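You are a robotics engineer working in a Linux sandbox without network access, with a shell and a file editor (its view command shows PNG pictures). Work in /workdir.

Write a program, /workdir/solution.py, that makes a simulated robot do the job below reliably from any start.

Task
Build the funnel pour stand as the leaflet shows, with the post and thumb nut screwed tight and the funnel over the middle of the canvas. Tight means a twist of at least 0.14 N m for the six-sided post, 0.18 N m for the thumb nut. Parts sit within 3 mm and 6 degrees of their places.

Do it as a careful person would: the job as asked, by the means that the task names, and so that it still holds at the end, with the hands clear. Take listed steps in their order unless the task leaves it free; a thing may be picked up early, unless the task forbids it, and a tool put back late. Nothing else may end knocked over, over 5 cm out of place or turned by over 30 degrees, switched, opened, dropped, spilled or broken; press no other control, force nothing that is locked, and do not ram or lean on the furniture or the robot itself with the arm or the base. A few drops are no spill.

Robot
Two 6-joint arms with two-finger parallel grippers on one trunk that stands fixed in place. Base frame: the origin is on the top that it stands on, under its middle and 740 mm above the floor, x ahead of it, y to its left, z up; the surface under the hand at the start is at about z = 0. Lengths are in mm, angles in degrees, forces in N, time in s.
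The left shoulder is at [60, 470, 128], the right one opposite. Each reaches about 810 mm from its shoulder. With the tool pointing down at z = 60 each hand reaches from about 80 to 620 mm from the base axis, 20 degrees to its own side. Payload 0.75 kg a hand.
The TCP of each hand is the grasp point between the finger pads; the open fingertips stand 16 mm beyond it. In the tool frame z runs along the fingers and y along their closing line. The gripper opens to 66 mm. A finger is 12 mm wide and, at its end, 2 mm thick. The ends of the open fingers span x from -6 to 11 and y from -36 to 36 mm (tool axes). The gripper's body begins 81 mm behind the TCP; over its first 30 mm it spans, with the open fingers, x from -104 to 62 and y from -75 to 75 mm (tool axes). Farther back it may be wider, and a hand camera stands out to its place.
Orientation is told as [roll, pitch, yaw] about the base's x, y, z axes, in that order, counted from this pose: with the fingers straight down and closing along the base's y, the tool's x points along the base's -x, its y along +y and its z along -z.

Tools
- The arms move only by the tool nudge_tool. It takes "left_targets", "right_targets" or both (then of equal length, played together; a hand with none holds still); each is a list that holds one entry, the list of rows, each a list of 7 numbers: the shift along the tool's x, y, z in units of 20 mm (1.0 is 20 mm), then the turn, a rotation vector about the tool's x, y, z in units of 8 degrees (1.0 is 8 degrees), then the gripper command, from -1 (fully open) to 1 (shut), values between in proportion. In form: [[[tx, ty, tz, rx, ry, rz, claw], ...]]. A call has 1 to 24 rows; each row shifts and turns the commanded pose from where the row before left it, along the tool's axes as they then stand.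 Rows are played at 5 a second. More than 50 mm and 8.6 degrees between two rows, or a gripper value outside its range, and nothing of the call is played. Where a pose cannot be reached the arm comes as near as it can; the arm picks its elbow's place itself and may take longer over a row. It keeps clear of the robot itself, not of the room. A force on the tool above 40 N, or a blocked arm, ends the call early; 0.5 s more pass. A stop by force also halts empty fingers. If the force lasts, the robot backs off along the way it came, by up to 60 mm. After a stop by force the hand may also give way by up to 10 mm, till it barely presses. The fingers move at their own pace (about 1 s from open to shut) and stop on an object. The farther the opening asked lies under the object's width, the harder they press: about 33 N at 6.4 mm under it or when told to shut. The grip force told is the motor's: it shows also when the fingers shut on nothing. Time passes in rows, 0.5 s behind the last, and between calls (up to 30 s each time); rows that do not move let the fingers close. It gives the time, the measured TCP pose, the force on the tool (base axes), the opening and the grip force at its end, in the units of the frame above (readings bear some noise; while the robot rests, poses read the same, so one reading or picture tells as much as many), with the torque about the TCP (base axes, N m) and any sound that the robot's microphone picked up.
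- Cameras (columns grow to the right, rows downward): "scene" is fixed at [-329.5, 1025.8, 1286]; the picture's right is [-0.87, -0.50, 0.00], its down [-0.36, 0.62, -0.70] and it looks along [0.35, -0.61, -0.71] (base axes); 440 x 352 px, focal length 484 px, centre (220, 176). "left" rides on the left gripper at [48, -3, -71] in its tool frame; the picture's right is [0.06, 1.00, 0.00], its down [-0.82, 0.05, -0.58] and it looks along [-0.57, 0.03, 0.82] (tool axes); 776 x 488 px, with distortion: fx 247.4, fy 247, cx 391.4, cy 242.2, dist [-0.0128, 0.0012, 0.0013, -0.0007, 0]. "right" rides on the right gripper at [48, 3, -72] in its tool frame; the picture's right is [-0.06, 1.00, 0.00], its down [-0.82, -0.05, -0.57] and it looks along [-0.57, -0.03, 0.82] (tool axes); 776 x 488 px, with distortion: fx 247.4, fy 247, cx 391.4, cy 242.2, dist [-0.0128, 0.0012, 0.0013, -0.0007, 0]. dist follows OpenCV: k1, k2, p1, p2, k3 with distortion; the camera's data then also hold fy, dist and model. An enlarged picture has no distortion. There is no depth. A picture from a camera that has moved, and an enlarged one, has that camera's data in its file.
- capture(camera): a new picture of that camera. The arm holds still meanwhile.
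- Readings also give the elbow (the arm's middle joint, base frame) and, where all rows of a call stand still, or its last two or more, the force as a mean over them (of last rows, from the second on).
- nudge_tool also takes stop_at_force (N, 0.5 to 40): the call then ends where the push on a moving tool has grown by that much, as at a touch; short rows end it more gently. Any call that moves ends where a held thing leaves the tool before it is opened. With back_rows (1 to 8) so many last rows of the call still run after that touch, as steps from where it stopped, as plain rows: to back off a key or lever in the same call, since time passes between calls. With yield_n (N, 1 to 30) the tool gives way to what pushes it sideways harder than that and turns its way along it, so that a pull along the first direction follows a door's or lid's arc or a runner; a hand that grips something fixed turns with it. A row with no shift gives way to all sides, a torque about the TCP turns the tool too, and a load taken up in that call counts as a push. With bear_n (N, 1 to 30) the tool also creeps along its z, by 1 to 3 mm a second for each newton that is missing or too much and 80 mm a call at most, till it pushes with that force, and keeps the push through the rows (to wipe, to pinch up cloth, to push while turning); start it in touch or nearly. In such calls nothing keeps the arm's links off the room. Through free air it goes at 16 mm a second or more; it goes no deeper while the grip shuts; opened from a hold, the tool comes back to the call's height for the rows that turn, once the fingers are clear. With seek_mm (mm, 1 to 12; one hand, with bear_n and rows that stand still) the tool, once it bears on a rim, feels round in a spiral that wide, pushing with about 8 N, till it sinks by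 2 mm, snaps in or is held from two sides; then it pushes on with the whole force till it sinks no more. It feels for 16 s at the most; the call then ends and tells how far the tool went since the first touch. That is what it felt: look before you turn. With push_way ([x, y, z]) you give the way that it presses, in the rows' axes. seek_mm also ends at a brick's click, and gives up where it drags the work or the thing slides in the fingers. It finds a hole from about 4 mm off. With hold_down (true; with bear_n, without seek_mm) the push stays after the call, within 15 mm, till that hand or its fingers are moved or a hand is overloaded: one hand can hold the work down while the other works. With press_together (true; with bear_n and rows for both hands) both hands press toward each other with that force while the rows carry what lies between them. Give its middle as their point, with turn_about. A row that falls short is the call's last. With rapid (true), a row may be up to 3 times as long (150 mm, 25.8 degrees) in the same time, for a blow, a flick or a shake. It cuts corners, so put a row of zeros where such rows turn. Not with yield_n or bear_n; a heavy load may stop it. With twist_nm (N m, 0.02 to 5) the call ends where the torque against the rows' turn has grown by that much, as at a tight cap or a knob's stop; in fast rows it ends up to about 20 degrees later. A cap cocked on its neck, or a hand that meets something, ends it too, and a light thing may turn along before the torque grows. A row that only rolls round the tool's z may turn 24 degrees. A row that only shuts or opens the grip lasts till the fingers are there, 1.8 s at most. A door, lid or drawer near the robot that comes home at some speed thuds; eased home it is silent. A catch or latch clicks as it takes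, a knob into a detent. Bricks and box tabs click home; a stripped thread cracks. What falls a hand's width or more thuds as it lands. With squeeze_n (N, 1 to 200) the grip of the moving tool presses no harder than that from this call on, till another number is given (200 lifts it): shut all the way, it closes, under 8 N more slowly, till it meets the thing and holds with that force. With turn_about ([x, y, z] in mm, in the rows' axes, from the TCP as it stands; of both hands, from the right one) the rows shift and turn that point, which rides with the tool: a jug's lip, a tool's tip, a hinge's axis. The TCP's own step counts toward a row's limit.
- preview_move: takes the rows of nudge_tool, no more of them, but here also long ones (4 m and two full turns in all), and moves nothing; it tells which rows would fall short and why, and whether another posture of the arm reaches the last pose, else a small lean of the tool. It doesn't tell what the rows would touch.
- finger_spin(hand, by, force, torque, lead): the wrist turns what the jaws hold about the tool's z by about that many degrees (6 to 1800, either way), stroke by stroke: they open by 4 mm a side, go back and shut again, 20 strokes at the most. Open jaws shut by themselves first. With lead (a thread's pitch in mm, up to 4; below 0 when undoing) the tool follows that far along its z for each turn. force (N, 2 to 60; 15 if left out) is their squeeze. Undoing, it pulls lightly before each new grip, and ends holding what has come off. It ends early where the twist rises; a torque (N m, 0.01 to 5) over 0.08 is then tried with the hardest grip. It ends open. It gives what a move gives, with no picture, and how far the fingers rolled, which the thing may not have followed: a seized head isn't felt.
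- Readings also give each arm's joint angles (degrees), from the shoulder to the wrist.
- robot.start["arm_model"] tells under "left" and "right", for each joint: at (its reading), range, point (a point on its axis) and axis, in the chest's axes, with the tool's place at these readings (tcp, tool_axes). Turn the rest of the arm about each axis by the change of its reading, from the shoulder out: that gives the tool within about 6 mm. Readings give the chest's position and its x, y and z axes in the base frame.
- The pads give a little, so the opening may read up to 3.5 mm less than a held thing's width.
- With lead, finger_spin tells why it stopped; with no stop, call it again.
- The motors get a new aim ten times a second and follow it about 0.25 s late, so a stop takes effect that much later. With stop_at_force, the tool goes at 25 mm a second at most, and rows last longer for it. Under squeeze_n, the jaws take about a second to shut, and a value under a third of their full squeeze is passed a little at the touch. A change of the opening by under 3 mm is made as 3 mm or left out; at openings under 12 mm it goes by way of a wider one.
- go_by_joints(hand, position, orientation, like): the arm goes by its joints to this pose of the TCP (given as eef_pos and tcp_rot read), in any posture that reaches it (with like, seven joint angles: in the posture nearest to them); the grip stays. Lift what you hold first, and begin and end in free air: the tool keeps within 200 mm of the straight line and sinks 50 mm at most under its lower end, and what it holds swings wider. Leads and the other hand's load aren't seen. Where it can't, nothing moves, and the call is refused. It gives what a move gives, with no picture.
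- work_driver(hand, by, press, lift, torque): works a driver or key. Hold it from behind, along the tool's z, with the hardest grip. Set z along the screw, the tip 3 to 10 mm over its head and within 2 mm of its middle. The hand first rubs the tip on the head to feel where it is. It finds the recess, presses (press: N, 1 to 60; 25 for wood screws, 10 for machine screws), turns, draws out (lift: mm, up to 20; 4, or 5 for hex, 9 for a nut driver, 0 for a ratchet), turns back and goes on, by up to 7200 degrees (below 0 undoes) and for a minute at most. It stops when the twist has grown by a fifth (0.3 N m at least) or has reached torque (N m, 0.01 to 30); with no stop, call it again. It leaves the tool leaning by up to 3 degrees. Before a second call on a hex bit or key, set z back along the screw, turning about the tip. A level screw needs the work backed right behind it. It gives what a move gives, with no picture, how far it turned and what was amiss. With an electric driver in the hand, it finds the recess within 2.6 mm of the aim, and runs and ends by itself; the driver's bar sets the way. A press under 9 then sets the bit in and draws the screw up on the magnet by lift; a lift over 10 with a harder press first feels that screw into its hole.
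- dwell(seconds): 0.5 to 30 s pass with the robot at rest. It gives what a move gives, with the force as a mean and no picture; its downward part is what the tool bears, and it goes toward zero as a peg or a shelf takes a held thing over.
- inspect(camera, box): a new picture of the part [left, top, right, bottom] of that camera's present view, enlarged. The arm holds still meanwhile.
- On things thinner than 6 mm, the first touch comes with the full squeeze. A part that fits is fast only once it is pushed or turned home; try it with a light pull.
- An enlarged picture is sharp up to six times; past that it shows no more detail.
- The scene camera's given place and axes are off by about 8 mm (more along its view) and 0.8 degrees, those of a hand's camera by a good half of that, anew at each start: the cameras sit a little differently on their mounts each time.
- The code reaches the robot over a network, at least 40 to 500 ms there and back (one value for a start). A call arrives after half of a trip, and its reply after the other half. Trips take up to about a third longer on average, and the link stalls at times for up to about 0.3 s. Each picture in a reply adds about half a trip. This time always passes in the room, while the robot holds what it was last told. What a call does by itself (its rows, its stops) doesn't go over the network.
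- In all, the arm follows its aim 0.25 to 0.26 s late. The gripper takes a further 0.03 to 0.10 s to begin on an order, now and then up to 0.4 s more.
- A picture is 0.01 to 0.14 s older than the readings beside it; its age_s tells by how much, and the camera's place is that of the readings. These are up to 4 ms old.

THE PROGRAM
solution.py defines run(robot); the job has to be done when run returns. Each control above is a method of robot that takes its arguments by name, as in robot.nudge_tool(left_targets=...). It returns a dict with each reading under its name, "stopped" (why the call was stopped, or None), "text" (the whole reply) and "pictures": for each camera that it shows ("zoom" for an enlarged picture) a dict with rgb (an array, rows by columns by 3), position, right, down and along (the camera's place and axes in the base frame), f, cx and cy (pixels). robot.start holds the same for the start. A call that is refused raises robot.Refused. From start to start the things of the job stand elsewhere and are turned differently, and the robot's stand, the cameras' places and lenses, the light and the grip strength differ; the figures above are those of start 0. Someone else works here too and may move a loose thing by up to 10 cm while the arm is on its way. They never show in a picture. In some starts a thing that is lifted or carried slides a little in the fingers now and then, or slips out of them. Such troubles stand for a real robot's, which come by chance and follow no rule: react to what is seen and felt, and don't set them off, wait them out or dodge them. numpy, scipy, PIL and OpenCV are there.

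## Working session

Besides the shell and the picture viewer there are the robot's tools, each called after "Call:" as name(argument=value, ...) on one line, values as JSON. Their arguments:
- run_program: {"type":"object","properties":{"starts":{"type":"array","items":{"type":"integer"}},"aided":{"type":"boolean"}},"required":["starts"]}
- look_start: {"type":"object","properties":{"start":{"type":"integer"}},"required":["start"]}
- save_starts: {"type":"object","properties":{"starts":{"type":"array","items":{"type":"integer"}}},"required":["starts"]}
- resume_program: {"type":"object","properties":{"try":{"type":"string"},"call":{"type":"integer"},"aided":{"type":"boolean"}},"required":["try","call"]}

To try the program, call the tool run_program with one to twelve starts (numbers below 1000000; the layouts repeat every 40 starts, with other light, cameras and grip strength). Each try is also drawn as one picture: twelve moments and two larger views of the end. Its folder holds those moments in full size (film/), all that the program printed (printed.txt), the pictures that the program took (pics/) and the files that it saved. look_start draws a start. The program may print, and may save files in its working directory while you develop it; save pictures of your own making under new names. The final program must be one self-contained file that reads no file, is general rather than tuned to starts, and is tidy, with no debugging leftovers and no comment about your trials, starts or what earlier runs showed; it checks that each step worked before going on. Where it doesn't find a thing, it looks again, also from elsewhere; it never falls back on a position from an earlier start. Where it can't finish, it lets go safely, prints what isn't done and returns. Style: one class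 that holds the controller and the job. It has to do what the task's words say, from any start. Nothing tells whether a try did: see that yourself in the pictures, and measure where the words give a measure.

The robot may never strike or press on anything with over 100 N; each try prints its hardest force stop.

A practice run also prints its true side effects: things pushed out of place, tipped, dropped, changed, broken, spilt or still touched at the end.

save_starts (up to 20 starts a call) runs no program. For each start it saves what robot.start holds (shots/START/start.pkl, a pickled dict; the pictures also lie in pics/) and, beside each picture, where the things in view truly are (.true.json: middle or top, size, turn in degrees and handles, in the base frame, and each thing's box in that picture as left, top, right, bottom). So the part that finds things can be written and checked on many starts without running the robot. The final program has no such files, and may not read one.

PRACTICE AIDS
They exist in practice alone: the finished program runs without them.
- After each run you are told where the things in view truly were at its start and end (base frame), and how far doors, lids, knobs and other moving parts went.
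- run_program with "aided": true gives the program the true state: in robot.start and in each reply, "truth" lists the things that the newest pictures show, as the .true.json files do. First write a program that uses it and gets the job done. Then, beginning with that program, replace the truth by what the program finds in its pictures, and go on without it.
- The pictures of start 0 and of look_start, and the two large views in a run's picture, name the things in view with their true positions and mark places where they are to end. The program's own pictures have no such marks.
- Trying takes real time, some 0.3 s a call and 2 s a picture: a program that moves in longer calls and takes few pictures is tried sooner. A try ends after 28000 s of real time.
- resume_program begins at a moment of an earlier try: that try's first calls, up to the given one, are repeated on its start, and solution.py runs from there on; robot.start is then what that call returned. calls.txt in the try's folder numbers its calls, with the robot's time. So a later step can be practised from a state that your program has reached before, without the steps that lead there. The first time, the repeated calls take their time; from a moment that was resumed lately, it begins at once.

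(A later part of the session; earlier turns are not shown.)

Call:
run_program(starts=[44,45,46,47,48,49,50,51], aided=true)

```text
start 44: the program ran to its end; ended at 2492 s after 1279 calls; force stops 1, the hardest at 40 N; side effects: none; picture: runs/033_start44/film.png
truly, at the start (base frame, mm): drip pan middle [276.0, 8.0, 11.0], turned 89.0 degrees; canvas riser middle [396.0, 319.0, 21.0], turned 32.0 degrees; canvas riser middle [323.0, 184.0, 21.0], turned 70.0 degrees; canvas riser middle [397.0, 390.0, 21.0], turned 83.0 degrees; canvas riser middle [374.0, 191.0, 21.0], turned 4.0 degrees; small canvas middle [272.0, 294.0, 49.0], turned -93.0 degrees; spacer sleeve middle [349.0, -360.0, 31.0], turned -133.0 degrees; ring arm middle [288.0, -300.0, 16.0], turned -94.0 degrees; pouring funnel middle [408.0, -261.0, 43.0], turned 83.0 degrees; funnel divider middle [265.0, -180.0, 28.0], turned 106.0 degrees; six-sided post middle [406.0, -344.0, 82.0], turned 86.0 degrees; thumb nut middle [138.0, -211.0, 8.0], turned 143.0 degrees; funnel board middle [322.0, -257.0, 31.0], turned -94.0 degrees; riser board middle [312.0, 292.0, 21.0], turned -93.0 degrees; funnel stand leaflet middle [579.0, -11.0, 133.0], turned -90.0 degrees; red painting t-shirt middle [256.0, -529.0, 35.0], its own corners (two of the hem, then the upper outer ends) [[197.0, -553.0, 1.0], [247.0, -506.0, 1.0], [362.0, -539.0, 1.0], [281.0, -568.0, 1.0]], the middle of its top edge [272.0, -550.0, 77.0], 17% lying open
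truly, at the end (base frame, mm): drip pan middle [252.0, 22.0, 11.0], turned 93.0 degrees; canvas riser middle [244.0, -38.0, 23.0], turned 91.0 degrees; canvas riser middle [310.0, 85.0, 23.0], turned -68.0 degrees; canvas riser middle [238.0, 82.0, 23.0], turned 104.0 degrees; canvas riser middle [315.0, -34.0, 23.0], turned -95.0 degrees; small canvas middle [276.0, 25.0, 46.0], turned 92.0 degrees; spacer sleeve middle [172.0, 18.0, 101.0], turned -33.0 degrees; ring arm middle [176.0, 78.0, 136.0], turned 176.0 degrees; pouring funnel middle [407.0, -262.0, 43.0], turned 83.0 degrees; funnel divider middle [265.0, -180.0, 28.0], turned 106.0 degrees; six-sided post middle [172.0, 18.0, 84.0], turned 141.0 degrees; thumb nut middle [172.0, 18.0, 154.0], turned -9.0 degrees; red painting t-shirt middle [256.0, -529.0, 35.0], its own corners (two of the hem, then the upper outer ends) [[197.0, -553.0, 1.0], [247.0, -506.0, 1.0], [362.0, -539.0, 1.0], [281.0, -568.0, 1.0]], the middle of its top edge [272.0, -550.0, 77.0], 17% lying open; funnel board middle [321.0, -258.0, 31.0], turned -95.0 degrees; riser board middle [312.0, 292.0, 21.0], turned -93.0 degrees
Setback: the right hand lost its hold
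Setback: the ring arm isn't to be found
Setback: the ring arm isn't to be found
Setback: the ring arm isn't to be found
Setback: the ring arm isn't to be found
Setback: the right hand lost its hold
halted in step 12

start 45: the program ran to its end; ended at 1649 s after 909 calls; force stops 0; side effects: none; picture: runs/033_start45/film.png
truly, at the start (base frame, mm): drip pan middle [334.0, -39.0, 11.0], turned 100.0 degrees; canvas riser middle [449.0, 292.0, 21.0], turned 105.0 degrees; canvas riser middle [357.0, 139.0, 21.0], turned -81.0 degrees; canvas riser middle [421.0, 195.0, 21.0], turned -67.0 degrees; canvas riser middle [254.0, 182.0, 21.0], turned 3.0 degrees; small canvas middle [336.0, 237.0, 49.0], turned -97.0 degrees; spacer sleeve middle [441.0, -316.0, 31.0], turned -35.0 degrees; ring arm middle [336.0, -347.0, 16.0], turned -65.0 degrees; pouring funnel middle [440.0, -245.0, 49.0], turned 90.0 degrees; funnel divider middle [306.0, -216.0, 28.0], turned -34.0 degrees; six-sided post middle [455.0, -385.0, 82.0], turned 90.0 degrees; thumb nut middle [224.0, -231.0, 8.0], turned 49.0 degrees; riser board middle [376.0, 231.0, 21.0], turned -97.0 degrees; funnel board middle [365.0, -305.0, 31.0], turned -90.0 degrees; funnel stand leaflet middle [648.0, -9.0, 133.0], turned -91.0 degrees; red painting t-shirt middle [306.0, -579.0, 35.0], its own corners (two of the hem, then the upper outer ends) [[246.0, -603.0, 1.0], [297.0, -556.0, 1.0], [412.0, -590.0, 1.0], [330.0, -618.0, 1.0]], the middle of its top edge [322.0, -600.0, 77.0], 17% lying open
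truly, at the end (base frame, mm): drip pan middle [260.0, 7.0, 11.0], turned 93.0 degrees; canvas riser middle [252.0, -54.0, 23.0], turned -32.0 degrees; canvas riser middle [246.0, 66.0, 23.0], turned 42.0 degrees; canvas riser middle [324.0, -50.0, 23.0], turned -53.0 degrees; small canvas middle [286.0, 9.0, 46.0], turned 93.0 degrees; spacer sleeve middle [180.0, 4.0, 101.0], turned 121.0 degrees; ring arm middle [241.0, 7.0, 136.0], turned 94.0 degrees; pouring funnel middle [285.0, 10.0, 121.0], turned 15.0 degrees; funnel divider middle [284.0, 11.0, 159.0], turned 93.0 degrees; six-sided post middle [180.0, 4.0, 84.0], turned 48.0 degrees; thumb nut middle [180.0, 4.0, 154.0], turned -174.0 degrees; yellow towel middle [335.0, 486.0, 22.0], its own corners [[279.0, 530.0, 1.0], [241.0, 446.0, 28.0], [267.0, 419.0, 1.0], [475.0, 424.0, 3.0]], 28% lying open; funnel board middle [363.0, -305.0, 31.0], turned -90.0 degrees; riser board middle [376.0, 235.0, 21.0], turned -98.0 degrees; red painting t-shirt middle [306.0, -579.0, 35.0], its own corners (two of the hem, then the upper outer ends) [[246.0, -603.0, 1.0], [297.0, -556.0, 1.0], [412.0, -590.0, 1.0], [330.0, -618.0, 1.0]], the middle of its top edge [322.0, -600.0, 77.0], 17% lying open
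The stand is built.

start 46: the program ran to its end; ended at 1132 s after 516 calls; force stops 6, the hardest at 40 N; side effects: fs sleeve is still touched; picture: runs/033_start46/film.png
truly, at the start (base frame, mm): drip pan middle [374.0, -49.0, 11.0], turned -84.0 degrees; canvas riser middle [455.0, 344.0, 19.0], turned -81.0 degrees; canvas riser middle [247.0, 129.0, 21.0], turned 42.0 degrees; canvas riser middle [439.0, 257.0, 21.0], turned 7.0 degrees; canvas riser middle [367.0, 121.0, 21.0], turned -130.0 degrees; small canvas middle [325.0, 225.0, 49.0], turned -90.0 degrees; spacer sleeve middle [515.0, -211.0, 9.0], turned 91.0 degrees; ring arm middle [338.0, -353.0, 16.0], turned 76.0 degrees; pouring funnel middle [440.0, -245.0, 49.0], turned 90.0 degrees; funnel divider middle [370.0, -219.0, 28.0], turned -9.0 degrees; six-sided post middle [455.0, -385.0, 82.0], turned 90.0 degrees; thumb nut middle [193.0, -267.0, 8.0], turned 7.0 degrees; funnel board middle [365.0, -305.0, 31.0], turned -90.0 degrees; riser board middle [365.0, 225.0, 21.0], turned -90.0 degrees; funnel stand leaflet middle [635.0, -76.0, 133.0], turned -88.0 degrees; red painting t-shirt middle [306.0, -579.0, 35.0], its own corners (two of the hem, then the upper outer ends) [[246.0, -603.0, 1.0], [297.0, -556.0, 1.0], [412.0, -590.0, 1.0], [330.0, -618.0, 1.0]], the middle of its top edge [322.0, -600.0, 77.0], 17% lying open
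truly, at the end (base frame, mm): drip pan middle [206.0, -17.0, 11.0], turned -101.0 degrees; canvas riser middle [206.0, -78.0, 23.0], turned 102.0 degrees; canvas riser middle [158.0, 53.0, 23.0], turned -38.0 degrees; canvas riser middle [229.0, 40.0, 23.0], turned -99.0 degrees; canvas riser middle [136.0, -65.0, 23.0], turned 59.0 degrees; small canvas middle [183.0, -13.0, 46.0], turned 79.0 degrees; spacer sleeve middle [283.0, -45.0, 516.0], turned 14.0 degrees; ring arm middle [336.0, -353.0, 16.0], turned 75.0 degrees; pouring funnel middle [439.0, -246.0, 49.0], turned 90.0 degrees; funnel divider middle [369.0, -219.0, 28.0], turned -9.0 degrees; six-sided post middle [285.0, -32.0, 84.0], turned -85.0 degrees; thumb nut middle [193.0, -267.0, 8.0], turned 7.0 degrees; yellow towel middle [335.0, 486.0, 22.0], its own corners [[279.0, 530.0, 1.0], [241.0, 446.0, 28.0], [267.0, 419.0, 1.0], [475.0, 424.0, 3.0]], 28% lying open; riser board middle [365.0, 225.0, 21.0], turned -90.0 degrees
Setback: the left hand lost its hold
Setback: the post has moved
Setback: there is no room to put the part down
Setback: there is no room to put the part down
Setback: there is no room to put the part down
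Setback: there is no room to put the part down
Setback: there is no room to put the part down
Setback: there is no room to put the part down
Setback: there is no room to put the part down
Setback: a hand isn't free
Setback: there is no room to put the part down
Setback: there is no room to put the part down
Setback: there is no room to put the part down
Setback: there is no room to put the part down
Setback: there is no room to put the part down
Setback: there is no room to put the part down
Setback: there is no room to put the part down
Not done: the sleeve, the ring arm, the thumb nut, the ring arm's turn, the funnel, the divider, the last check

start 47: the program ran to its end; ended at 1595 s after 875 calls; force stops 0; side effects: none; picture: runs/033_start47/film.png
truly, at the start (base frame, mm): drip pan middle [336.0, -84.0, 11.0], turned -95.0 degrees; canvas riser middle [263.0, 83.0, 21.0], turned 102.0 degrees; canvas riser middle [381.0, 76.0, 21.0], turned -110.0 degrees; canvas riser middle [378.0, 293.0, 19.0], turned 14.0 degrees; canvas riser middle [359.0, 129.0, 21.0], turned 86.0 degrees; small canvas middle [275.0, 175.0, 49.0], turned -90.0 degrees; spacer sleeve middle [322.0, -299.0, 31.0], turned 153.0 degrees; ring arm middle [313.0, -421.0, 16.0], turned -153.0 degrees; pouring funnel middle [451.0, -319.0, 22.0], turned -154.0 degrees; funnel divider middle [248.0, -293.0, 28.0], turned -20.0 degrees; six-sided post middle [405.0, -435.0, 82.0], turned 90.0 degrees; thumb nut middle [142.0, -313.0, 8.0], turned 80.0 degrees; riser board middle [315.0, 175.0, 21.0], turned -90.0 degrees; funnel board middle [315.0, -355.0, 31.0], turned -90.0 degrees; funnel stand leaflet middle [585.0, -90.0, 133.0], turned -90.0 degrees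; yellow towel middle [285.0, 436.0, 22.0], its own corners [[229.0, 480.0, 1.0], [191.0, 396.0, 28.0], [217.0, 369.0, 1.0], [425.0, 374.0, 3.0]], 28% lying open
truly, at the end (base frame, mm): drip pan middle [196.0, -56.0, 11.0], turned -93.0 degrees; canvas riser middle [131.0, -113.0, 23.0], turned -70.0 degrees; canvas riser middle [203.0, -117.0, 23.0], turned -42.0 degrees; canvas riser middle [210.0, 2.0, 23.0], turned 176.0 degrees; canvas riser middle [139.0, 7.0, 23.0], turned -167.0 degrees; small canvas middle [172.0, -55.0, 46.0], turned 86.0 degrees; spacer sleeve middle [276.0, -61.0, 101.0], turned 35.0 degrees; ring arm middle [216.0, -58.0, 136.0], turned -93.0 degrees; pouring funnel middle [172.0, -55.0, 121.0], turned -146.0 degrees; funnel divider middle [171.0, -54.0, 158.0], turned 86.0 degrees; six-sided post middle [276.0, -61.0, 84.0], turned -94.0 degrees; thumb nut middle [276.0, -61.0, 154.0], turned -144.0 degrees; yellow towel middle [285.0, 436.0, 22.0], its own corners [[229.0, 480.0, 1.0], [191.0, 396.0, 28.0], [217.0, 369.0, 1.0], [425.0, 374.0, 3.0]], 28% lying open; funnel board middle [312.0, -355.0, 31.0], turned -90.0 degrees; riser board middle [315.0, 175.0, 21.0], turned -90.0 degrees; red painting t-shirt middle [256.0, -629.0, 35.0], its own corners (two of the hem, then the upper outer ends) [[196.0, -653.0, 1.0], [247.0, -606.0, 1.0], [362.0, -640.0, 1.0], [280.0, -668.0, 1.0]], the middle of its top edge [272.0, -650.0, 77.0], 17% lying open
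The stand is built.

start 48: the program ran to its end; ended at 1726 s after 883 calls; force stops 0; side effects: none; picture: runs/033_start48/film.png
truly, at the start (base frame, mm): drip pan middle [350.0, -27.0, 11.0], turned 177.0 degrees; canvas riser middle [393.0, 315.0, 21.0], turned 93.0 degrees; canvas riser middle [396.0, 257.0, 21.0], turned 93.0 degrees; canvas riser middle [403.0, 164.0, 21.0], turned 40.0 degrees; canvas riser middle [338.0, 122.0, 21.0], turned -16.0 degrees; small canvas middle [268.0, 222.0, 49.0], turned -87.0 degrees; spacer sleeve middle [479.0, -260.0, 9.0], turned 95.0 degrees; ring arm middle [340.0, -384.0, 16.0], turned -2.0 degrees; pouring funnel middle [332.0, -229.0, 43.0], turned 169.0 degrees; funnel divider middle [246.0, -220.0, 28.0], turned -110.0 degrees; six-sided post middle [405.0, -385.0, 82.0], turned 90.0 degrees; thumb nut middle [151.0, -273.0, 8.0], turned -81.0 degrees; funnel board middle [315.0, -305.0, 31.0], turned -90.0 degrees; funnel stand leaflet middle [595.0, -27.0, 133.0], turned -89.0 degrees; riser board middle [308.0, 224.0, 21.0], turned -87.0 degrees; red painting t-shirt middle [256.0, -579.0, 35.0], its own corners (two of the hem, then the upper outer ends) [[196.0, -603.0, 1.0], [247.0, -556.0, 1.0], [362.0, -590.0, 1.0], [280.0, -618.0, 1.0]], the middle of its top edge [272.0, -600.0, 77.0], 17% lying open
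truly, at the end (base frame, mm): drip pan middle [261.0, -19.0, 11.0], turned -179.0 degrees; canvas riser middle [321.0, 42.0, 23.0], turned 154.0 degrees; canvas riser middle [201.0, -30.0, 23.0], turned -78.0 degrees; canvas riser middle [321.0, -29.0, 23.0], turned -132.0 degrees; canvas riser middle [201.0, 41.0, 23.0], turned -40.0 degrees; small canvas middle [260.0, 6.0, 46.0], turned -180.0 degrees; spacer sleeve middle [262.0, -99.0, 101.0], turned 34.0 degrees; ring arm middle [261.0, -39.0, 136.0], turned -179.0 degrees; pouring funnel middle [260.0, 6.0, 121.0], turned -120.0 degrees; funnel divider middle [261.0, 5.0, 158.0], turned 0.0 degrees; six-sided post middle [262.0, -99.0, 84.0], turned 150.0 degrees; thumb nut middle [262.0, -99.0, 154.0], turned -6.0 degrees; funnel board middle [315.0, -305.0, 31.0], turned -90.0 degrees; yellow towel middle [285.0, 486.0, 22.0], its own corners [[229.0, 530.0, 1.0], [191.0, 446.0, 28.0], [217.0, 419.0, 1.0], [425.0, 424.0, 3.0]], 28% lying open; riser board middle [308.0, 224.0, 21.0], turned -87.0 degrees; red painting t-shirt middle [256.0, -579.0, 35.0], its own corners (two of the hem, then the upper outer ends) [[196.0, -603.0, 1.0], [247.0, -556.0, 1.0], [362.0, -590.0, 1.0], [280.0, -618.0, 1.0]], the middle of its top edge [272.0, -600.0, 77.0], 17% lying open
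The stand is built.

start 49: the program ran to its end; ended at 1846 s after 1101 calls; force stops 0; side effects: none; picture: runs/033_start49/film.png
truly, at the start (base frame, mm): drip pan middle [355.0, 10.0, 11.0], turned -90.0 degrees; canvas riser middle [357.0, 176.0, 21.0], turned 89.0 degrees; canvas riser middle [407.0, 159.0, 19.0], turned -29.0 degrees; canvas riser middle [399.0, 246.0, 21.0], turned 159.0 degrees; canvas riser middle [307.0, 171.0, 21.0], turned 82.0 degrees; small canvas middle [318.0, 271.0, 49.0], turned -86.0 degrees; spacer sleeve middle [530.0, -352.0, 9.0], turned -90.0 degrees; ring arm middle [340.0, -313.0, 16.0], turned -102.0 degrees; pouring funnel middle [428.0, -133.0, 29.0], turned -115.0 degrees; funnel divider middle [355.0, -195.0, 28.0], turned 110.0 degrees; six-sided post middle [455.0, -335.0, 82.0], turned 90.0 degrees; thumb nut middle [234.0, -193.0, 11.0], turned -30.0 degrees; funnel board middle [365.0, -255.0, 31.0], turned -90.0 degrees; riser board middle [358.0, 274.0, 21.0], turned -86.0 degrees; funnel stand leaflet middle [625.0, -54.0, 133.0], turned -91.0 degrees; red painting t-shirt middle [306.0, -529.0, 35.0], its own corners (two of the hem, then the upper outer ends) [[247.0, -553.0, 1.0], [297.0, -506.0, 1.0], [412.0, -539.0, 1.0], [331.0, -568.0, 1.0]], the middle of its top edge [322.0, -550.0, 77.0], 17% lying open
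truly, at the end (base frame, mm): drip pan middle [202.0, -23.0, 11.0], turned -92.0 degrees; canvas riser middle [138.0, -81.0, 23.0], turned -93.0 degrees; canvas riser middle [211.0, -84.0, 23.0], turned -100.0 degrees; small canvas middle [178.0, -22.0, 46.0], turned 88.0 degrees; spacer sleeve middle [282.0, -26.0, 101.0], turned -11.0 degrees; ring arm middle [222.0, -25.0, 136.0], turned -92.0 degrees; pouring funnel middle [177.0, -23.0, 121.0], turned -88.0 degrees; funnel divider middle [177.0, -23.0, 158.0], turned -2.0 degrees; six-sided post middle [282.0, -26.0, 84.0], turned -152.0 degrees; thumb nut middle [282.0, -26.0, 154.0], turned -73.0 degrees; riser board middle [358.0, 274.0, 21.0], turned -86.0 degrees; red painting t-shirt middle [306.0, -529.0, 35.0], its own corners (two of the hem, then the upper outer ends) [[247.0, -553.0, 1.0], [297.0, -506.0, 1.0], [412.0, -539.0, 1.0], [331.0, -568.0, 1.0]], the middle of its top edge [322.0, -550.0, 77.0], 17% lying open; funnel board middle [363.0, -255.0, 31.0], turned -91.0 degrees; yellow towel middle [335.0, 536.0, 22.0], its own corners [[279.0, 581.0, 1.0], [241.0, 496.0, 28.0], [267.0, 469.0, 1.0], [474.0, 474.0, 3.0]], 28% lying open
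Setback: the nut is held askew
The stand is built.

start 50: the program ran to its end; ended at 1007 s after 571 calls; force stops 0; side effects: fs sleeve is still touched; picture: runs/033_start50/film.png
truly, at the start (base frame, mm): drip pan middle [382.0, 69.0, 11.0], turned -92.0 degrees; canvas riser middle [363.0, 217.0, 21.0], turned 117.0 degrees; canvas riser middle [455.0, 354.0, 21.0], turned 90.0 degrees; canvas riser middle [397.0, 282.0, 21.0], turned -9.0 degrees; canvas riser middle [445.0, 273.0, 21.0], turned -142.0 degrees; small canvas middle [325.0, 325.0, 49.0], turned -90.0 degrees; spacer sleeve middle [431.0, -85.0, 9.0], turned -4.0 degrees; ring arm middle [331.0, -284.0, 16.0], turned -107.0 degrees; pouring funnel middle [485.0, -121.0, 43.0], turned 166.0 degrees; funnel divider middle [279.0, -113.0, 28.0], turned 61.0 degrees; six-sided post middle [432.0, -302.0, 82.0], turned 84.0 degrees; thumb nut middle [241.0, -183.0, 14.0], turned 128.0 degrees; funnel board middle [351.0, -213.0, 31.0], turned -96.0 degrees; riser board middle [365.0, 325.0, 21.0], turned -90.0 degrees; funnel stand leaflet middle [635.0, 60.0, 133.0], turned -90.0 degrees; red painting t-shirt middle [306.0, -479.0, 35.0], its own corners (two of the hem, then the upper outer ends) [[247.0, -503.0, 1.0], [297.0, -456.0, 1.0], [412.0, -489.0, 1.0], [331.0, -518.0, 1.0]], the middle of its top edge [322.0, -500.0, 77.0], 17% lying open
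truly, at the end (base frame, mm): drip pan middle [179.0, 29.0, 11.0], turned -86.0 degrees; canvas riser middle [185.0, 90.0, 23.0], turned -19.0 degrees; canvas riser middle [194.0, -30.0, 23.0], turned 160.0 degrees; small canvas middle [154.0, 28.0, 46.0], turned 94.0 degrees; spacer sleeve middle [257.0, 33.0, 516.0], turned -81.0 degrees; ring arm middle [330.0, -284.0, 16.0], turned -107.0 degrees; pouring funnel middle [485.0, -122.0, 43.0], turned 166.0 degrees; funnel divider middle [279.0, -113.0, 28.0], turned 61.0 degrees; six-sided post middle [258.0, 35.0, 84.0], turned 34.0 degrees; thumb nut middle [241.0, -183.0, 14.0], turned 128.0 degrees; riser board middle [365.0, 325.0, 21.0], turned -90.0 degrees; yellow towel middle [335.0, 586.0, 22.0], its own corners [[279.0, 631.0, 1.0], [241.0, 546.0, 28.0], [267.0, 519.0, 1.0], [474.0, 524.0, 3.0]], 28% lying open
Setback: the sleeve is held askew
Setback: there is no room to put the part down
Setback: there is no room to put the part down
Setback: there is no room to put the part down
Setback: there is no room to put the part down
Setback: there is no room to put the part down
Setback: there is no room to put the part down
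Setback: there is no room to put the part down
Setback: a hand isn't free
Setback: there is no room to put the part down
Setback: there is no room to put the part down
Setback: there is no room to put the part down
Setback: there is no room to put the part down
Setback: there is no room to put the part down
Setback: there is no room to put the part down
Setback: there is no room to put the part down
Not done: the sleeve, the ring arm, the thumb nut, the ring arm's turn, the funnel, the divider, the last check

start 51: the program ran to its end; ended at 2042 s after 1071 calls; force stops 0; side effects: none; picture: runs/033_start51/film.png
truly, at the start (base frame, mm): drip pan middle [306.0, 15.0, 11.0], turned -97.0 degrees; canvas riser middle [451.0, 393.0, 21.0], turned -143.0 degrees; canvas riser middle [464.0, 308.0, 21.0], turned 131.0 degrees; canvas riser middle [420.0, 204.0, 21.0], turned -171.0 degrees; canvas riser middle [406.0, 245.0, 21.0], turned -70.0 degrees; small canvas middle [333.0, 277.0, 49.0], turned -84.0 degrees; spacer sleeve middle [521.0, -332.0, 9.0], turned 88.0 degrees; ring arm middle [346.0, -323.0, 16.0], turned -149.0 degrees; pouring funnel middle [497.0, -228.0, 37.0], turned 4.0 degrees; funnel divider middle [372.0, -165.0, 28.0], turned -64.0 degrees; six-sided post middle [455.0, -335.0, 82.0], turned 90.0 degrees; thumb nut middle [198.0, -229.0, 8.0], turned 43.0 degrees; funnel board middle [365.0, -255.0, 31.0], turned -90.0 degrees; riser board middle [373.0, 281.0, 21.0], turned -84.0 degrees; funnel stand leaflet middle [626.0, 29.0, 133.0], turned -90.0 degrees; red painting t-shirt middle [306.0, -529.0, 35.0], its own corners (two of the hem, then the upper outer ends) [[246.0, -553.0, 1.0], [297.0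, -506.0, 1.0], [412.0, -540.0, 1.0], [330.0, -568.0, 1.0]], the middle of its top edge [322.0, -550.0, 77.0], 17% lying open
truly, at the end (base frame, mm): drip pan middle [217.0, -12.0, 11.0], turned -96.0 degrees; canvas riser middle [221.0, -73.0, 23.0], turned 111.0 degrees; canvas riser middle [235.0, 46.0, 23.0], turned -119.0 degrees; canvas riser middle [163.0, 54.0, 23.0], turned 138.0 degrees; canvas riser middle [150.0, -66.0, 23.0], turned 24.0 degrees; small canvas middle [192.0, -9.0, 46.0], turned -96.0 degrees; spacer sleeve middle [296.0, -20.0, 101.0], turned 1.0 degrees; ring arm middle [236.0, -15.0, 136.0], turned -95.0 degrees; pouring funnel middle [192.0, -10.0, 121.0], turned -101.0 degrees; funnel divider middle [193.0, -9.0, 159.0], turned -98.0 degrees; six-sided post middle [296.0, -21.0, 84.0], turned -80.0 degrees; thumb nut middle [296.0, -21.0, 154.0], turned 46.0 degrees; riser board middle [373.0, 281.0, 21.0], turned -84.0 degrees; red painting t-shirt middle [306.0, -529.0, 35.0], its own corners (two of the hem, then the upper outer ends) [[246.0, -553.0, 1.0], [297.0, -506.0, 1.0], [412.0, -540.0, 1.0], [330.0, -568.0, 1.0]], the middle of its top edge [322.0, -550.0, 77.0], 17% lying open; funnel board middle [364.0, -256.0, 31.0], turned -90.0 degrees; yellow towel middle [335.0, 536.0, 22.0], its own corners [[279.0, 580.0, 1.0], [241.0, 496.0, 28.0], [267.0, 469.0, 1.0], [475.0, 474.0, 3.0]], 28% lying open
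The stand is built.
```

```bash
cd /workdir/dev; ./lg 033_start44 560 1300 | head -120
```

```text
#568    find sleeve [184.9   7.   78.8] t1 h2 0.79/0.83 
#568    on_seat True [ 0.2 -0.5 -0. ] 
#568  STEP 10
#568  install ring arm
#577    find ring arm [ 348.4 -307.2    5.6] t1 h175 0.61/0.87 
#577    plan_move right 0.2 pick [ 347.4 -307.2   27.4] lean 7>10 place [185.7   7.8 149.8] lean 8>-150  
#588    insert right ring arm
#593      measure_grip in tool [-1.5  0.6 21. ] axis [ 12.    0.2 -99.3] h-163 0.76 
#593      track_base [185.1   7.4   9.7] t0 h-5 0.76 
#607      feel_down True foot [-0.3  0.1 28. ] 
#609      lower True miss [-0.1 -0.2 -0.1] F[ 4.4 11.7 14.2] gap 21.4 
#621    find ring arm [185.1   7.4 127.9] t3 h12 0.78/0.68 
#621    on_seat True [ 0.8 -0.5 -2.7] 
#621  STEP 11
#621  install nut
#630    find nut [ 138.4 -211.7    2.4] t2 h0 0.73/0.94 
#630    plan_move right 0.0 pick [ 138.4 -211.5   21.4] lean 0>-37 place [184.6   7.9 174.6] lean 0>-96  
#640    insert right nut
#646      measure_grip in tool [ 0.4  0.4 19.8] axis [   0.1    0.9 -100. ] h44 0.88 
#646      track_base [187.    6.8   9.6] t0 h-6 0.79 
#661      feel_down False foot [0.1 0.2 3.6] 
#662      STOP stopped in row 3 (right hand): it sank and bears again, or is held from two sides; the com ouch: [-1.3, -0.4, -5.6]
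#662      feel_down True foot [ 0.2  0.4 -1.9] 
#664      STOP stopped in row 3 (right hand): it sank and bears again, or is held from two sides; the com touch: [0.6, 0.1, -16.4]
#664      feel_down True foot [ -0.   -0.1 -17.9] 
#664      lower True miss [ -0.5   0.5 -17.9] F[ 4.5 15.1  8.5] gap 23.8 
#677    find nut [185.4   8.  154.8] t1 h62 0.73/0.89 
#677    on_seat True [0.1 2.2 5.4] 
#677  tighten nut
#732    STOP stopped in row 7 (right hand): the held thing left the tool; the commanded pose is now the
#732    SETBACK the right hand lost its hold
#732  recover
#740    place_pan 30.0
#740      plan_pan_place [264.7  13.1   0.9] t0 h103 
#740  STEP 11
#740  install nut
#748    find nut [174.4  18.5 151.4] t1 h-45 0.79/0.86 
#748    on_seat True [1.  2.  4.6] 
#748  tighten nut
#779    STOP stopped in row 24 (left hand): the torque grew by the amount asked; the commanded pose is 
#781    snug True q5 82 T 0.33 F[ 1.9 -7.8  3.9] gap 27.2 
#793  find nut [175.   16.6 147. ] t1 h24 0.78/0.84 
#793  STEP 12
#805  find ring arm [176.   18.  124.8] t1 h9 0.18/0.02 
#805  find ring arm [ 87.6 -68.3  68.7] t173 h96 0.38/0.21 
#805  search ring arm
#814    find ring arm [239.9  34.5   8.5] t3 h74 0.17/0.13 
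#823    find ring arm [ 338.5 -135.1    6.8] t6 h145 0.22/0.28 
#833    find ring arm [174.2  15.7 128.3] t1 h11 0.29/0.11 
#844    find ring arm None 
#854    find ring arm None 
#864    find ring arm None 
#873    find ring arm None 
#883    find ring arm None 
#892    find ring arm None 
#892    SETBACK the ring arm isn't to be found
#892  recover
#899    place_pan 30.0
#899      plan_pan_place [265.4  16.2  -0.1] t0 h103 
#899  STEP 12
#911  find ring arm [224.4  36.9  72. ] t167 h111 0.19/0.06 
#911  find ring arm [157.9  48.   91. ] t174 h103 0.26/0.19 
#911  search ring arm
#920    find ring arm [346.1  -0.7  58.3] t13 h-52 0.32/0.19 
#929    find ring arm [-58.7 -51.9  66.8] t168 h64 0.36/0.27 
#940    find ring arm [174.5  16.  128.1] t1 h10 0.30/0.11 
#951    find ring arm None 
#961    find ring arm None 
#971    find ring arm None 
#980    find ring arm None 
#990    find ring arm None 
#999    find ring arm [ 302.9 -205.6   48.9] t2 h1 0.31/0.00 
#999    SETBACK the ring arm isn't to be found
#999  recover
#1006   place_pan 30.0
#1006     plan_pan_place [265.3  16.   -0. ] t0 h103 
#1006 STEP 12
#1018 find ring arm [214.7 111.5  50.5] t9 h-80 0.23/0.11 
#1018 find ring arm [150.6  36.3  67.7] t160 h92 0.29/0.40 
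#1018 search ring arm
#1027   find ring arm [366.   -9.5  52.1] t11 h-71 0.34/0.22 
#1036   find ring arm [252.7 -51.3  58.6] t3 h-73 0.29/0.32 
#1046   find ring arm [174.5  16.2 128. ] t1 h10 0.28/0.11 
#1057   find ring arm None 
#1067   find ring arm None 
#1077   find ring arm None 
#1086   find ring arm None 
#1096   find ring arm None 
#1105   find ring arm [ 300.5 -190.1   46.9] t3 h-10 0.14/0.00 
#1105   SETBACK the ring arm isn't to be found
#1105 recover
#1112   place_pan 30.0
#1112     plan_pan_place [267.3  12.3  -0.3] t1 h98 
#1112 STEP 12
#1124 find ring arm [226.4  37.4  70. ] t166 h112 0.19/0.08 
#1124 find ring arm [157.7  47.7  89. ] t174 h103 0.25/0.19 
#1124 search ring arm
#1133   find ring arm [366.8  -9.   52.5] t11 h-70 0.34/0.18 
#1142   find ring arm [253.7 -53.2  59.5] t2 h-75 0.29/0.31 
#1152   find ring arm [165.3  36.9  73.2] t180 h103 0.46/0.04 
#1162 find ring arm [176.5  35.6  63.5] t171 h96 0.21/0.09 
#1162 find ring arm [282.4  28.8  46.6] t8 h-52 0.27/0.23 
#1162 search ring arm
#1172   find ring arm [ 45.3 -67.1  81.1] t174 h91 0.28/0.24 
#1181   find ring arm [ 95.3 -45.3  76.7] t178 h-89 0.26/0.05 
#1190   find ring arm [175.   18.7 128.8] t0 h8 0.20/0.04 
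#1200   find ring arm [ 380.4 -201.7   24.4] t177 h-51 0.27/0.00 
#1210   find ring arm None 
#1220   find ring arm None 
#1230   find ring arm None 
#1240   find ring arm None 
#1249   find ring arm [ 306.3 -196.    53.9] t5 h-5 0.19/0.00 
#1249   SETBACK the ring arm isn't to be found
#1249 recover
#1256   place_pan 30.0
#1256     plan_pan_place [265.2  16.4   0.2] t0 h103 
#1256 STEP 12
#1260 gauge ring arm [-1.6  1.2 -0.3 88.7] 0.79 
#1260 ring_offset 96.06 
#1260 shove 15.0
```

```bash
cd /workdir/dev; F=xxx ./lg 033_start46 57 175 | head -50; echo ...;  F=xxx ./lg 033_start46 425 520 | head -40; echo;  F=xxx ./lg 033_start50 500 580 | head -24
```

```text
#57     find canvas [328.8 222.1  42. ] t0 h90 0.81/0.73 
#57     find funnel [ 442.4 -249.4   13.2] t1 h-2 0.62/0.86 
#57     find ring arm [ 280.6 -342.6    5.8] t0 h-15 0.66/0.82 
#57     find divider [ 372.1 -223.5    6.8] t0 h-9 0.73/0.71 
#57     find nut [ 194.2 -271.4   -0.1] t1 h157 0.66/0.73 
#57     find sleeve [ 542.2 -216.     8.9] t88 h-115 0.66/0.78 
#57     find riser [443.2 253.5   7. ] t1 h160 0.65/0.73 
#57     find riser [459.8 335.8   4.9] t18 h84 0.58/0.87 
#57     find riser [250.5 126.1   6.4] t0 h2 0.63/0.74 
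#57     find riser [370.6 117.8   6.5] t0 h-149 0.62/0.68 
#57   = pan [377.  -52.5   0. ] t0 h-84 | board [ 366.7 -309.6    0. ] t0 h-0 | board [369.  221.9   0. ] t0 h-0 | leaflet [637.2 -81.5   0. ] t0 h2 e
#57   STEP 2
#57   place_pan
#57     plan_pan_place [212.  -20.5   0. ] t0 h-104 
#57     shove 200.0 3.0
#67       STOP stopped in row 5 (left hand): the force on the tool passed its limit at 40 N (the readings
#68       STOP stopped in row 5 (left hand): the force on the tool passed its limit at 40 N (the readings
#69       STOP stopped in row 5 (left hand): the force on the tool passed its limit at 40 N (the readings
#70       STOP stopped in row 5 (left hand): the force on the tool passed its limit at 40 N (the readings
#76       STOP stopped in row 5 (left hand): the held thing left the tool; the commanded pose is now the 
#76       SETBACK the left hand lost its hold
#76   recover
#84     track_pan False [377.  -52.5   0. ] t0 h-84 0.21/0.21 
#84     track_pan True [299.9 -28.8  -0.7] t0 h-91 0.71/0.88 
#84   STEP 2
#84   place_pan
#84     plan_pan_place [209.9 -20.8  -0.7] t0 h-101 
#84     shove 200.0 3.0
#91       STOP stopped in row 5 (right hand): the force on the tool passed its limit at 40 N (the reading
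#93       STOP stopped in row 5 (right hand): the force on the tool passed its limit at 40 N (the reading
#99     = right from [408.2 -50.1  25.2] lean 0>98 by [-92.7 -10.2  -0. ] got [-95.5  -9.1   0. ] 
#106    track_pan True [208.7 -19.2  -0.4] t0 h-101 0.69/0.89 
#106    plan_pan_place [208.7 -19.2  -0.4] t0 h-101 
#106  STEP 3
#106  install riser
#115    find riser [443.1 253.7   6.2] t1 h-16 0.69/0.83 
#115    on_seat False [-251.2  169.2   -2.2] 
#115    plan_move left 0.0 pick [442.9 253.7  30.2] lean 0>35 place [230.5  37.6  31.8] lean 0>86  
#119    confirm [442.8 254.3   6.4] t0 h-160 0.90 
#124    take_hold riser in tool [-0.8 -0.6 21.4] h15 F[-1.4  1.4  3.5] gap 23.0 
#125    insert left riser
#131      measure_grip in tool [-1.1 -0.4 22. ] axis [  -2.2    0.  -100. ] h14 0.71 
#131      track_pan True [209.5 -18.3   0.7] t0 h-101 0.59/0.90 
#142      feel_down True foot [-1.1 -0.3  6.2] 
#143      lower True miss [-0.8 -0.5 -0.5] F[-3.   3.3  7.6] gap 23.0 
#154    track_pan True [208.8 -19.   -0.5] t0 h-100 0.48/0.72 
#154    find riser [231.8  38.    8.1] t0 h106 0.69/-0.01 
#154    on_seat True [-0.1  1.4  0.7] 
#154  STEP 4
#154  install riser
...
#463    STOP stopped in row 23 (right hand): the torque grew by the amount asked; the commanded pose is
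#465    snug True q5 119 T 0.36 F[-4.  -7.7 -0.8] gap 20.3 
#477  track_pan True [209.4 -20.   -0.1] t0 h-101 0.68/0.91 
#477  find post [287.4 -34.4   9.6] t0 h125 0.66/0.17 (3s)
#477  STEP 9
#477  install sleeve
#485    find sleeve [ 542.7 -216.4    9.4] t90 h92 0.79/0.66 
#485    on_seat False [130.1 284.4 -69.7] 
#485    plan_move right 13.8 pick [ 509.6 -217.    18.4] lean 7>1 place [294.7 -40.  110.8] lean 82>139  (24s)
#490    confirm [ 542.1 -216.1    9.2] t90 h170 0.86 
#496    take_hold sleeve in tool [32.   0.3 12.8] h180 F[2.1 1.4 2.8] gap 17.9 
#497    insert right sleeve
#502      measure_grip in tool [32.3  0.3 13. ] axis [-98.6   0.6 -16.8] h-179 0.89 
#502      track_pan False [209.4 -20.   -0.1] t0 h-101 0.00/0.00 
#502      SETBACK the post has moved
#502  recover
#503    SETBACK there is no room to put the part down
#503  recover
#504    SETBACK there is no room to put the part down
#504  recover
#505    SETBACK there is no room to put the part down
#505  recover
#506    SETBACK there is no room to put the part down
#506  recover
#507    SETBACK there is no room to put the part down
#507  recover
#508    SETBACK there is no room to put the part down
#508  recover
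#509    SETBACK there is no room to put the part down
#509  STEP 10
#509  SETBACK a hand isn't free
#510  SETBACK there is no room to put the part down
#511  SETBACK there is no room to put the part down
#512  SETBACK there is no room to put the part down
#513  SETBACK there is no room to put the part down
#514  SETBACK there is no room to put the part down
#515  SETBACK there is no room to put the part down
#516  SETBACK there is no room to put the part down
#516  END t=1132 cpu=135 mem=368

#509  track_pan True [176.3  26.6   0.2] t0 h-86 0.61/0.71 
#509  find post [256.4  32.9   9.4] t0 h5 0.69/0.03 (3s)
#509  STEP 9
#509  install sleeve
#519    find sleeve [431.3 -61.2  10.3] t89 h-9 0.78/0.57 
#519    on_seat False [107.1 166.6 -67.7] 
#519    plan_move right 20.7 pick [425.6 -92.6  22.5] lean 15>-8 place [263.5  23.1 109.5] lean 90>124  (51s)
#523    confirm [431.2 -61.6  10.2] t90 h-120 0.89 
#527    take_hold sleeve in tool [33.  -0.2 10.6] h-90 F[-3.1 -4.2  4.4] gap 18.9 
#528    insert right sleeve
#536      measure_grip in tool [33.1  0.4 11.1] axis [-100.    -0.5    0.4] h-89 0.88 
#536      track_pan False [176.3  26.6   0.2] t0 h-86 0.00/0.00 
#536      track_base [255.6  32.6   9.1] t0 h5 0.54 
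#546      feel_down True foot [-0.2 -1.3 78.6] 
#549      STOP stopped in row 3 (right hand): it sank and bears again, or is held from two sides; the com touch: [-2.3, 1.3, -7.8]
#549      feel_down True foot [-0.8  0.4 60.4] 
#551      STOP stopped in row 3 (right hand): it sank and bears again, or is held from two sides; the com touch: [0.1, -0.7, -5.8]
#551      feel_down True foot [ 0.   0.5 53.5] 
#553      STOP stopped in row 3 (right hand): it sank and bears again, or is held from two sides; the com uch: [-0.1, -0.5, -10.3]
#553      lower False miss [-1.3  1.3 42.2] F[-1.3 -2.7  0.1] gap 18.2 
#557      measure_grip in tool [31.7  0.8  8.4] axis [-99.8  -2.3   5.2] h-78 0.90 
#557      track_pan False [176.3  26.6   0.2] t0 h-86 0.00/0.00 
#557      track_base [256.8  32.9   8.8] t0 h5 0.52 
#557      SETBACK the sleeve is held askew
```

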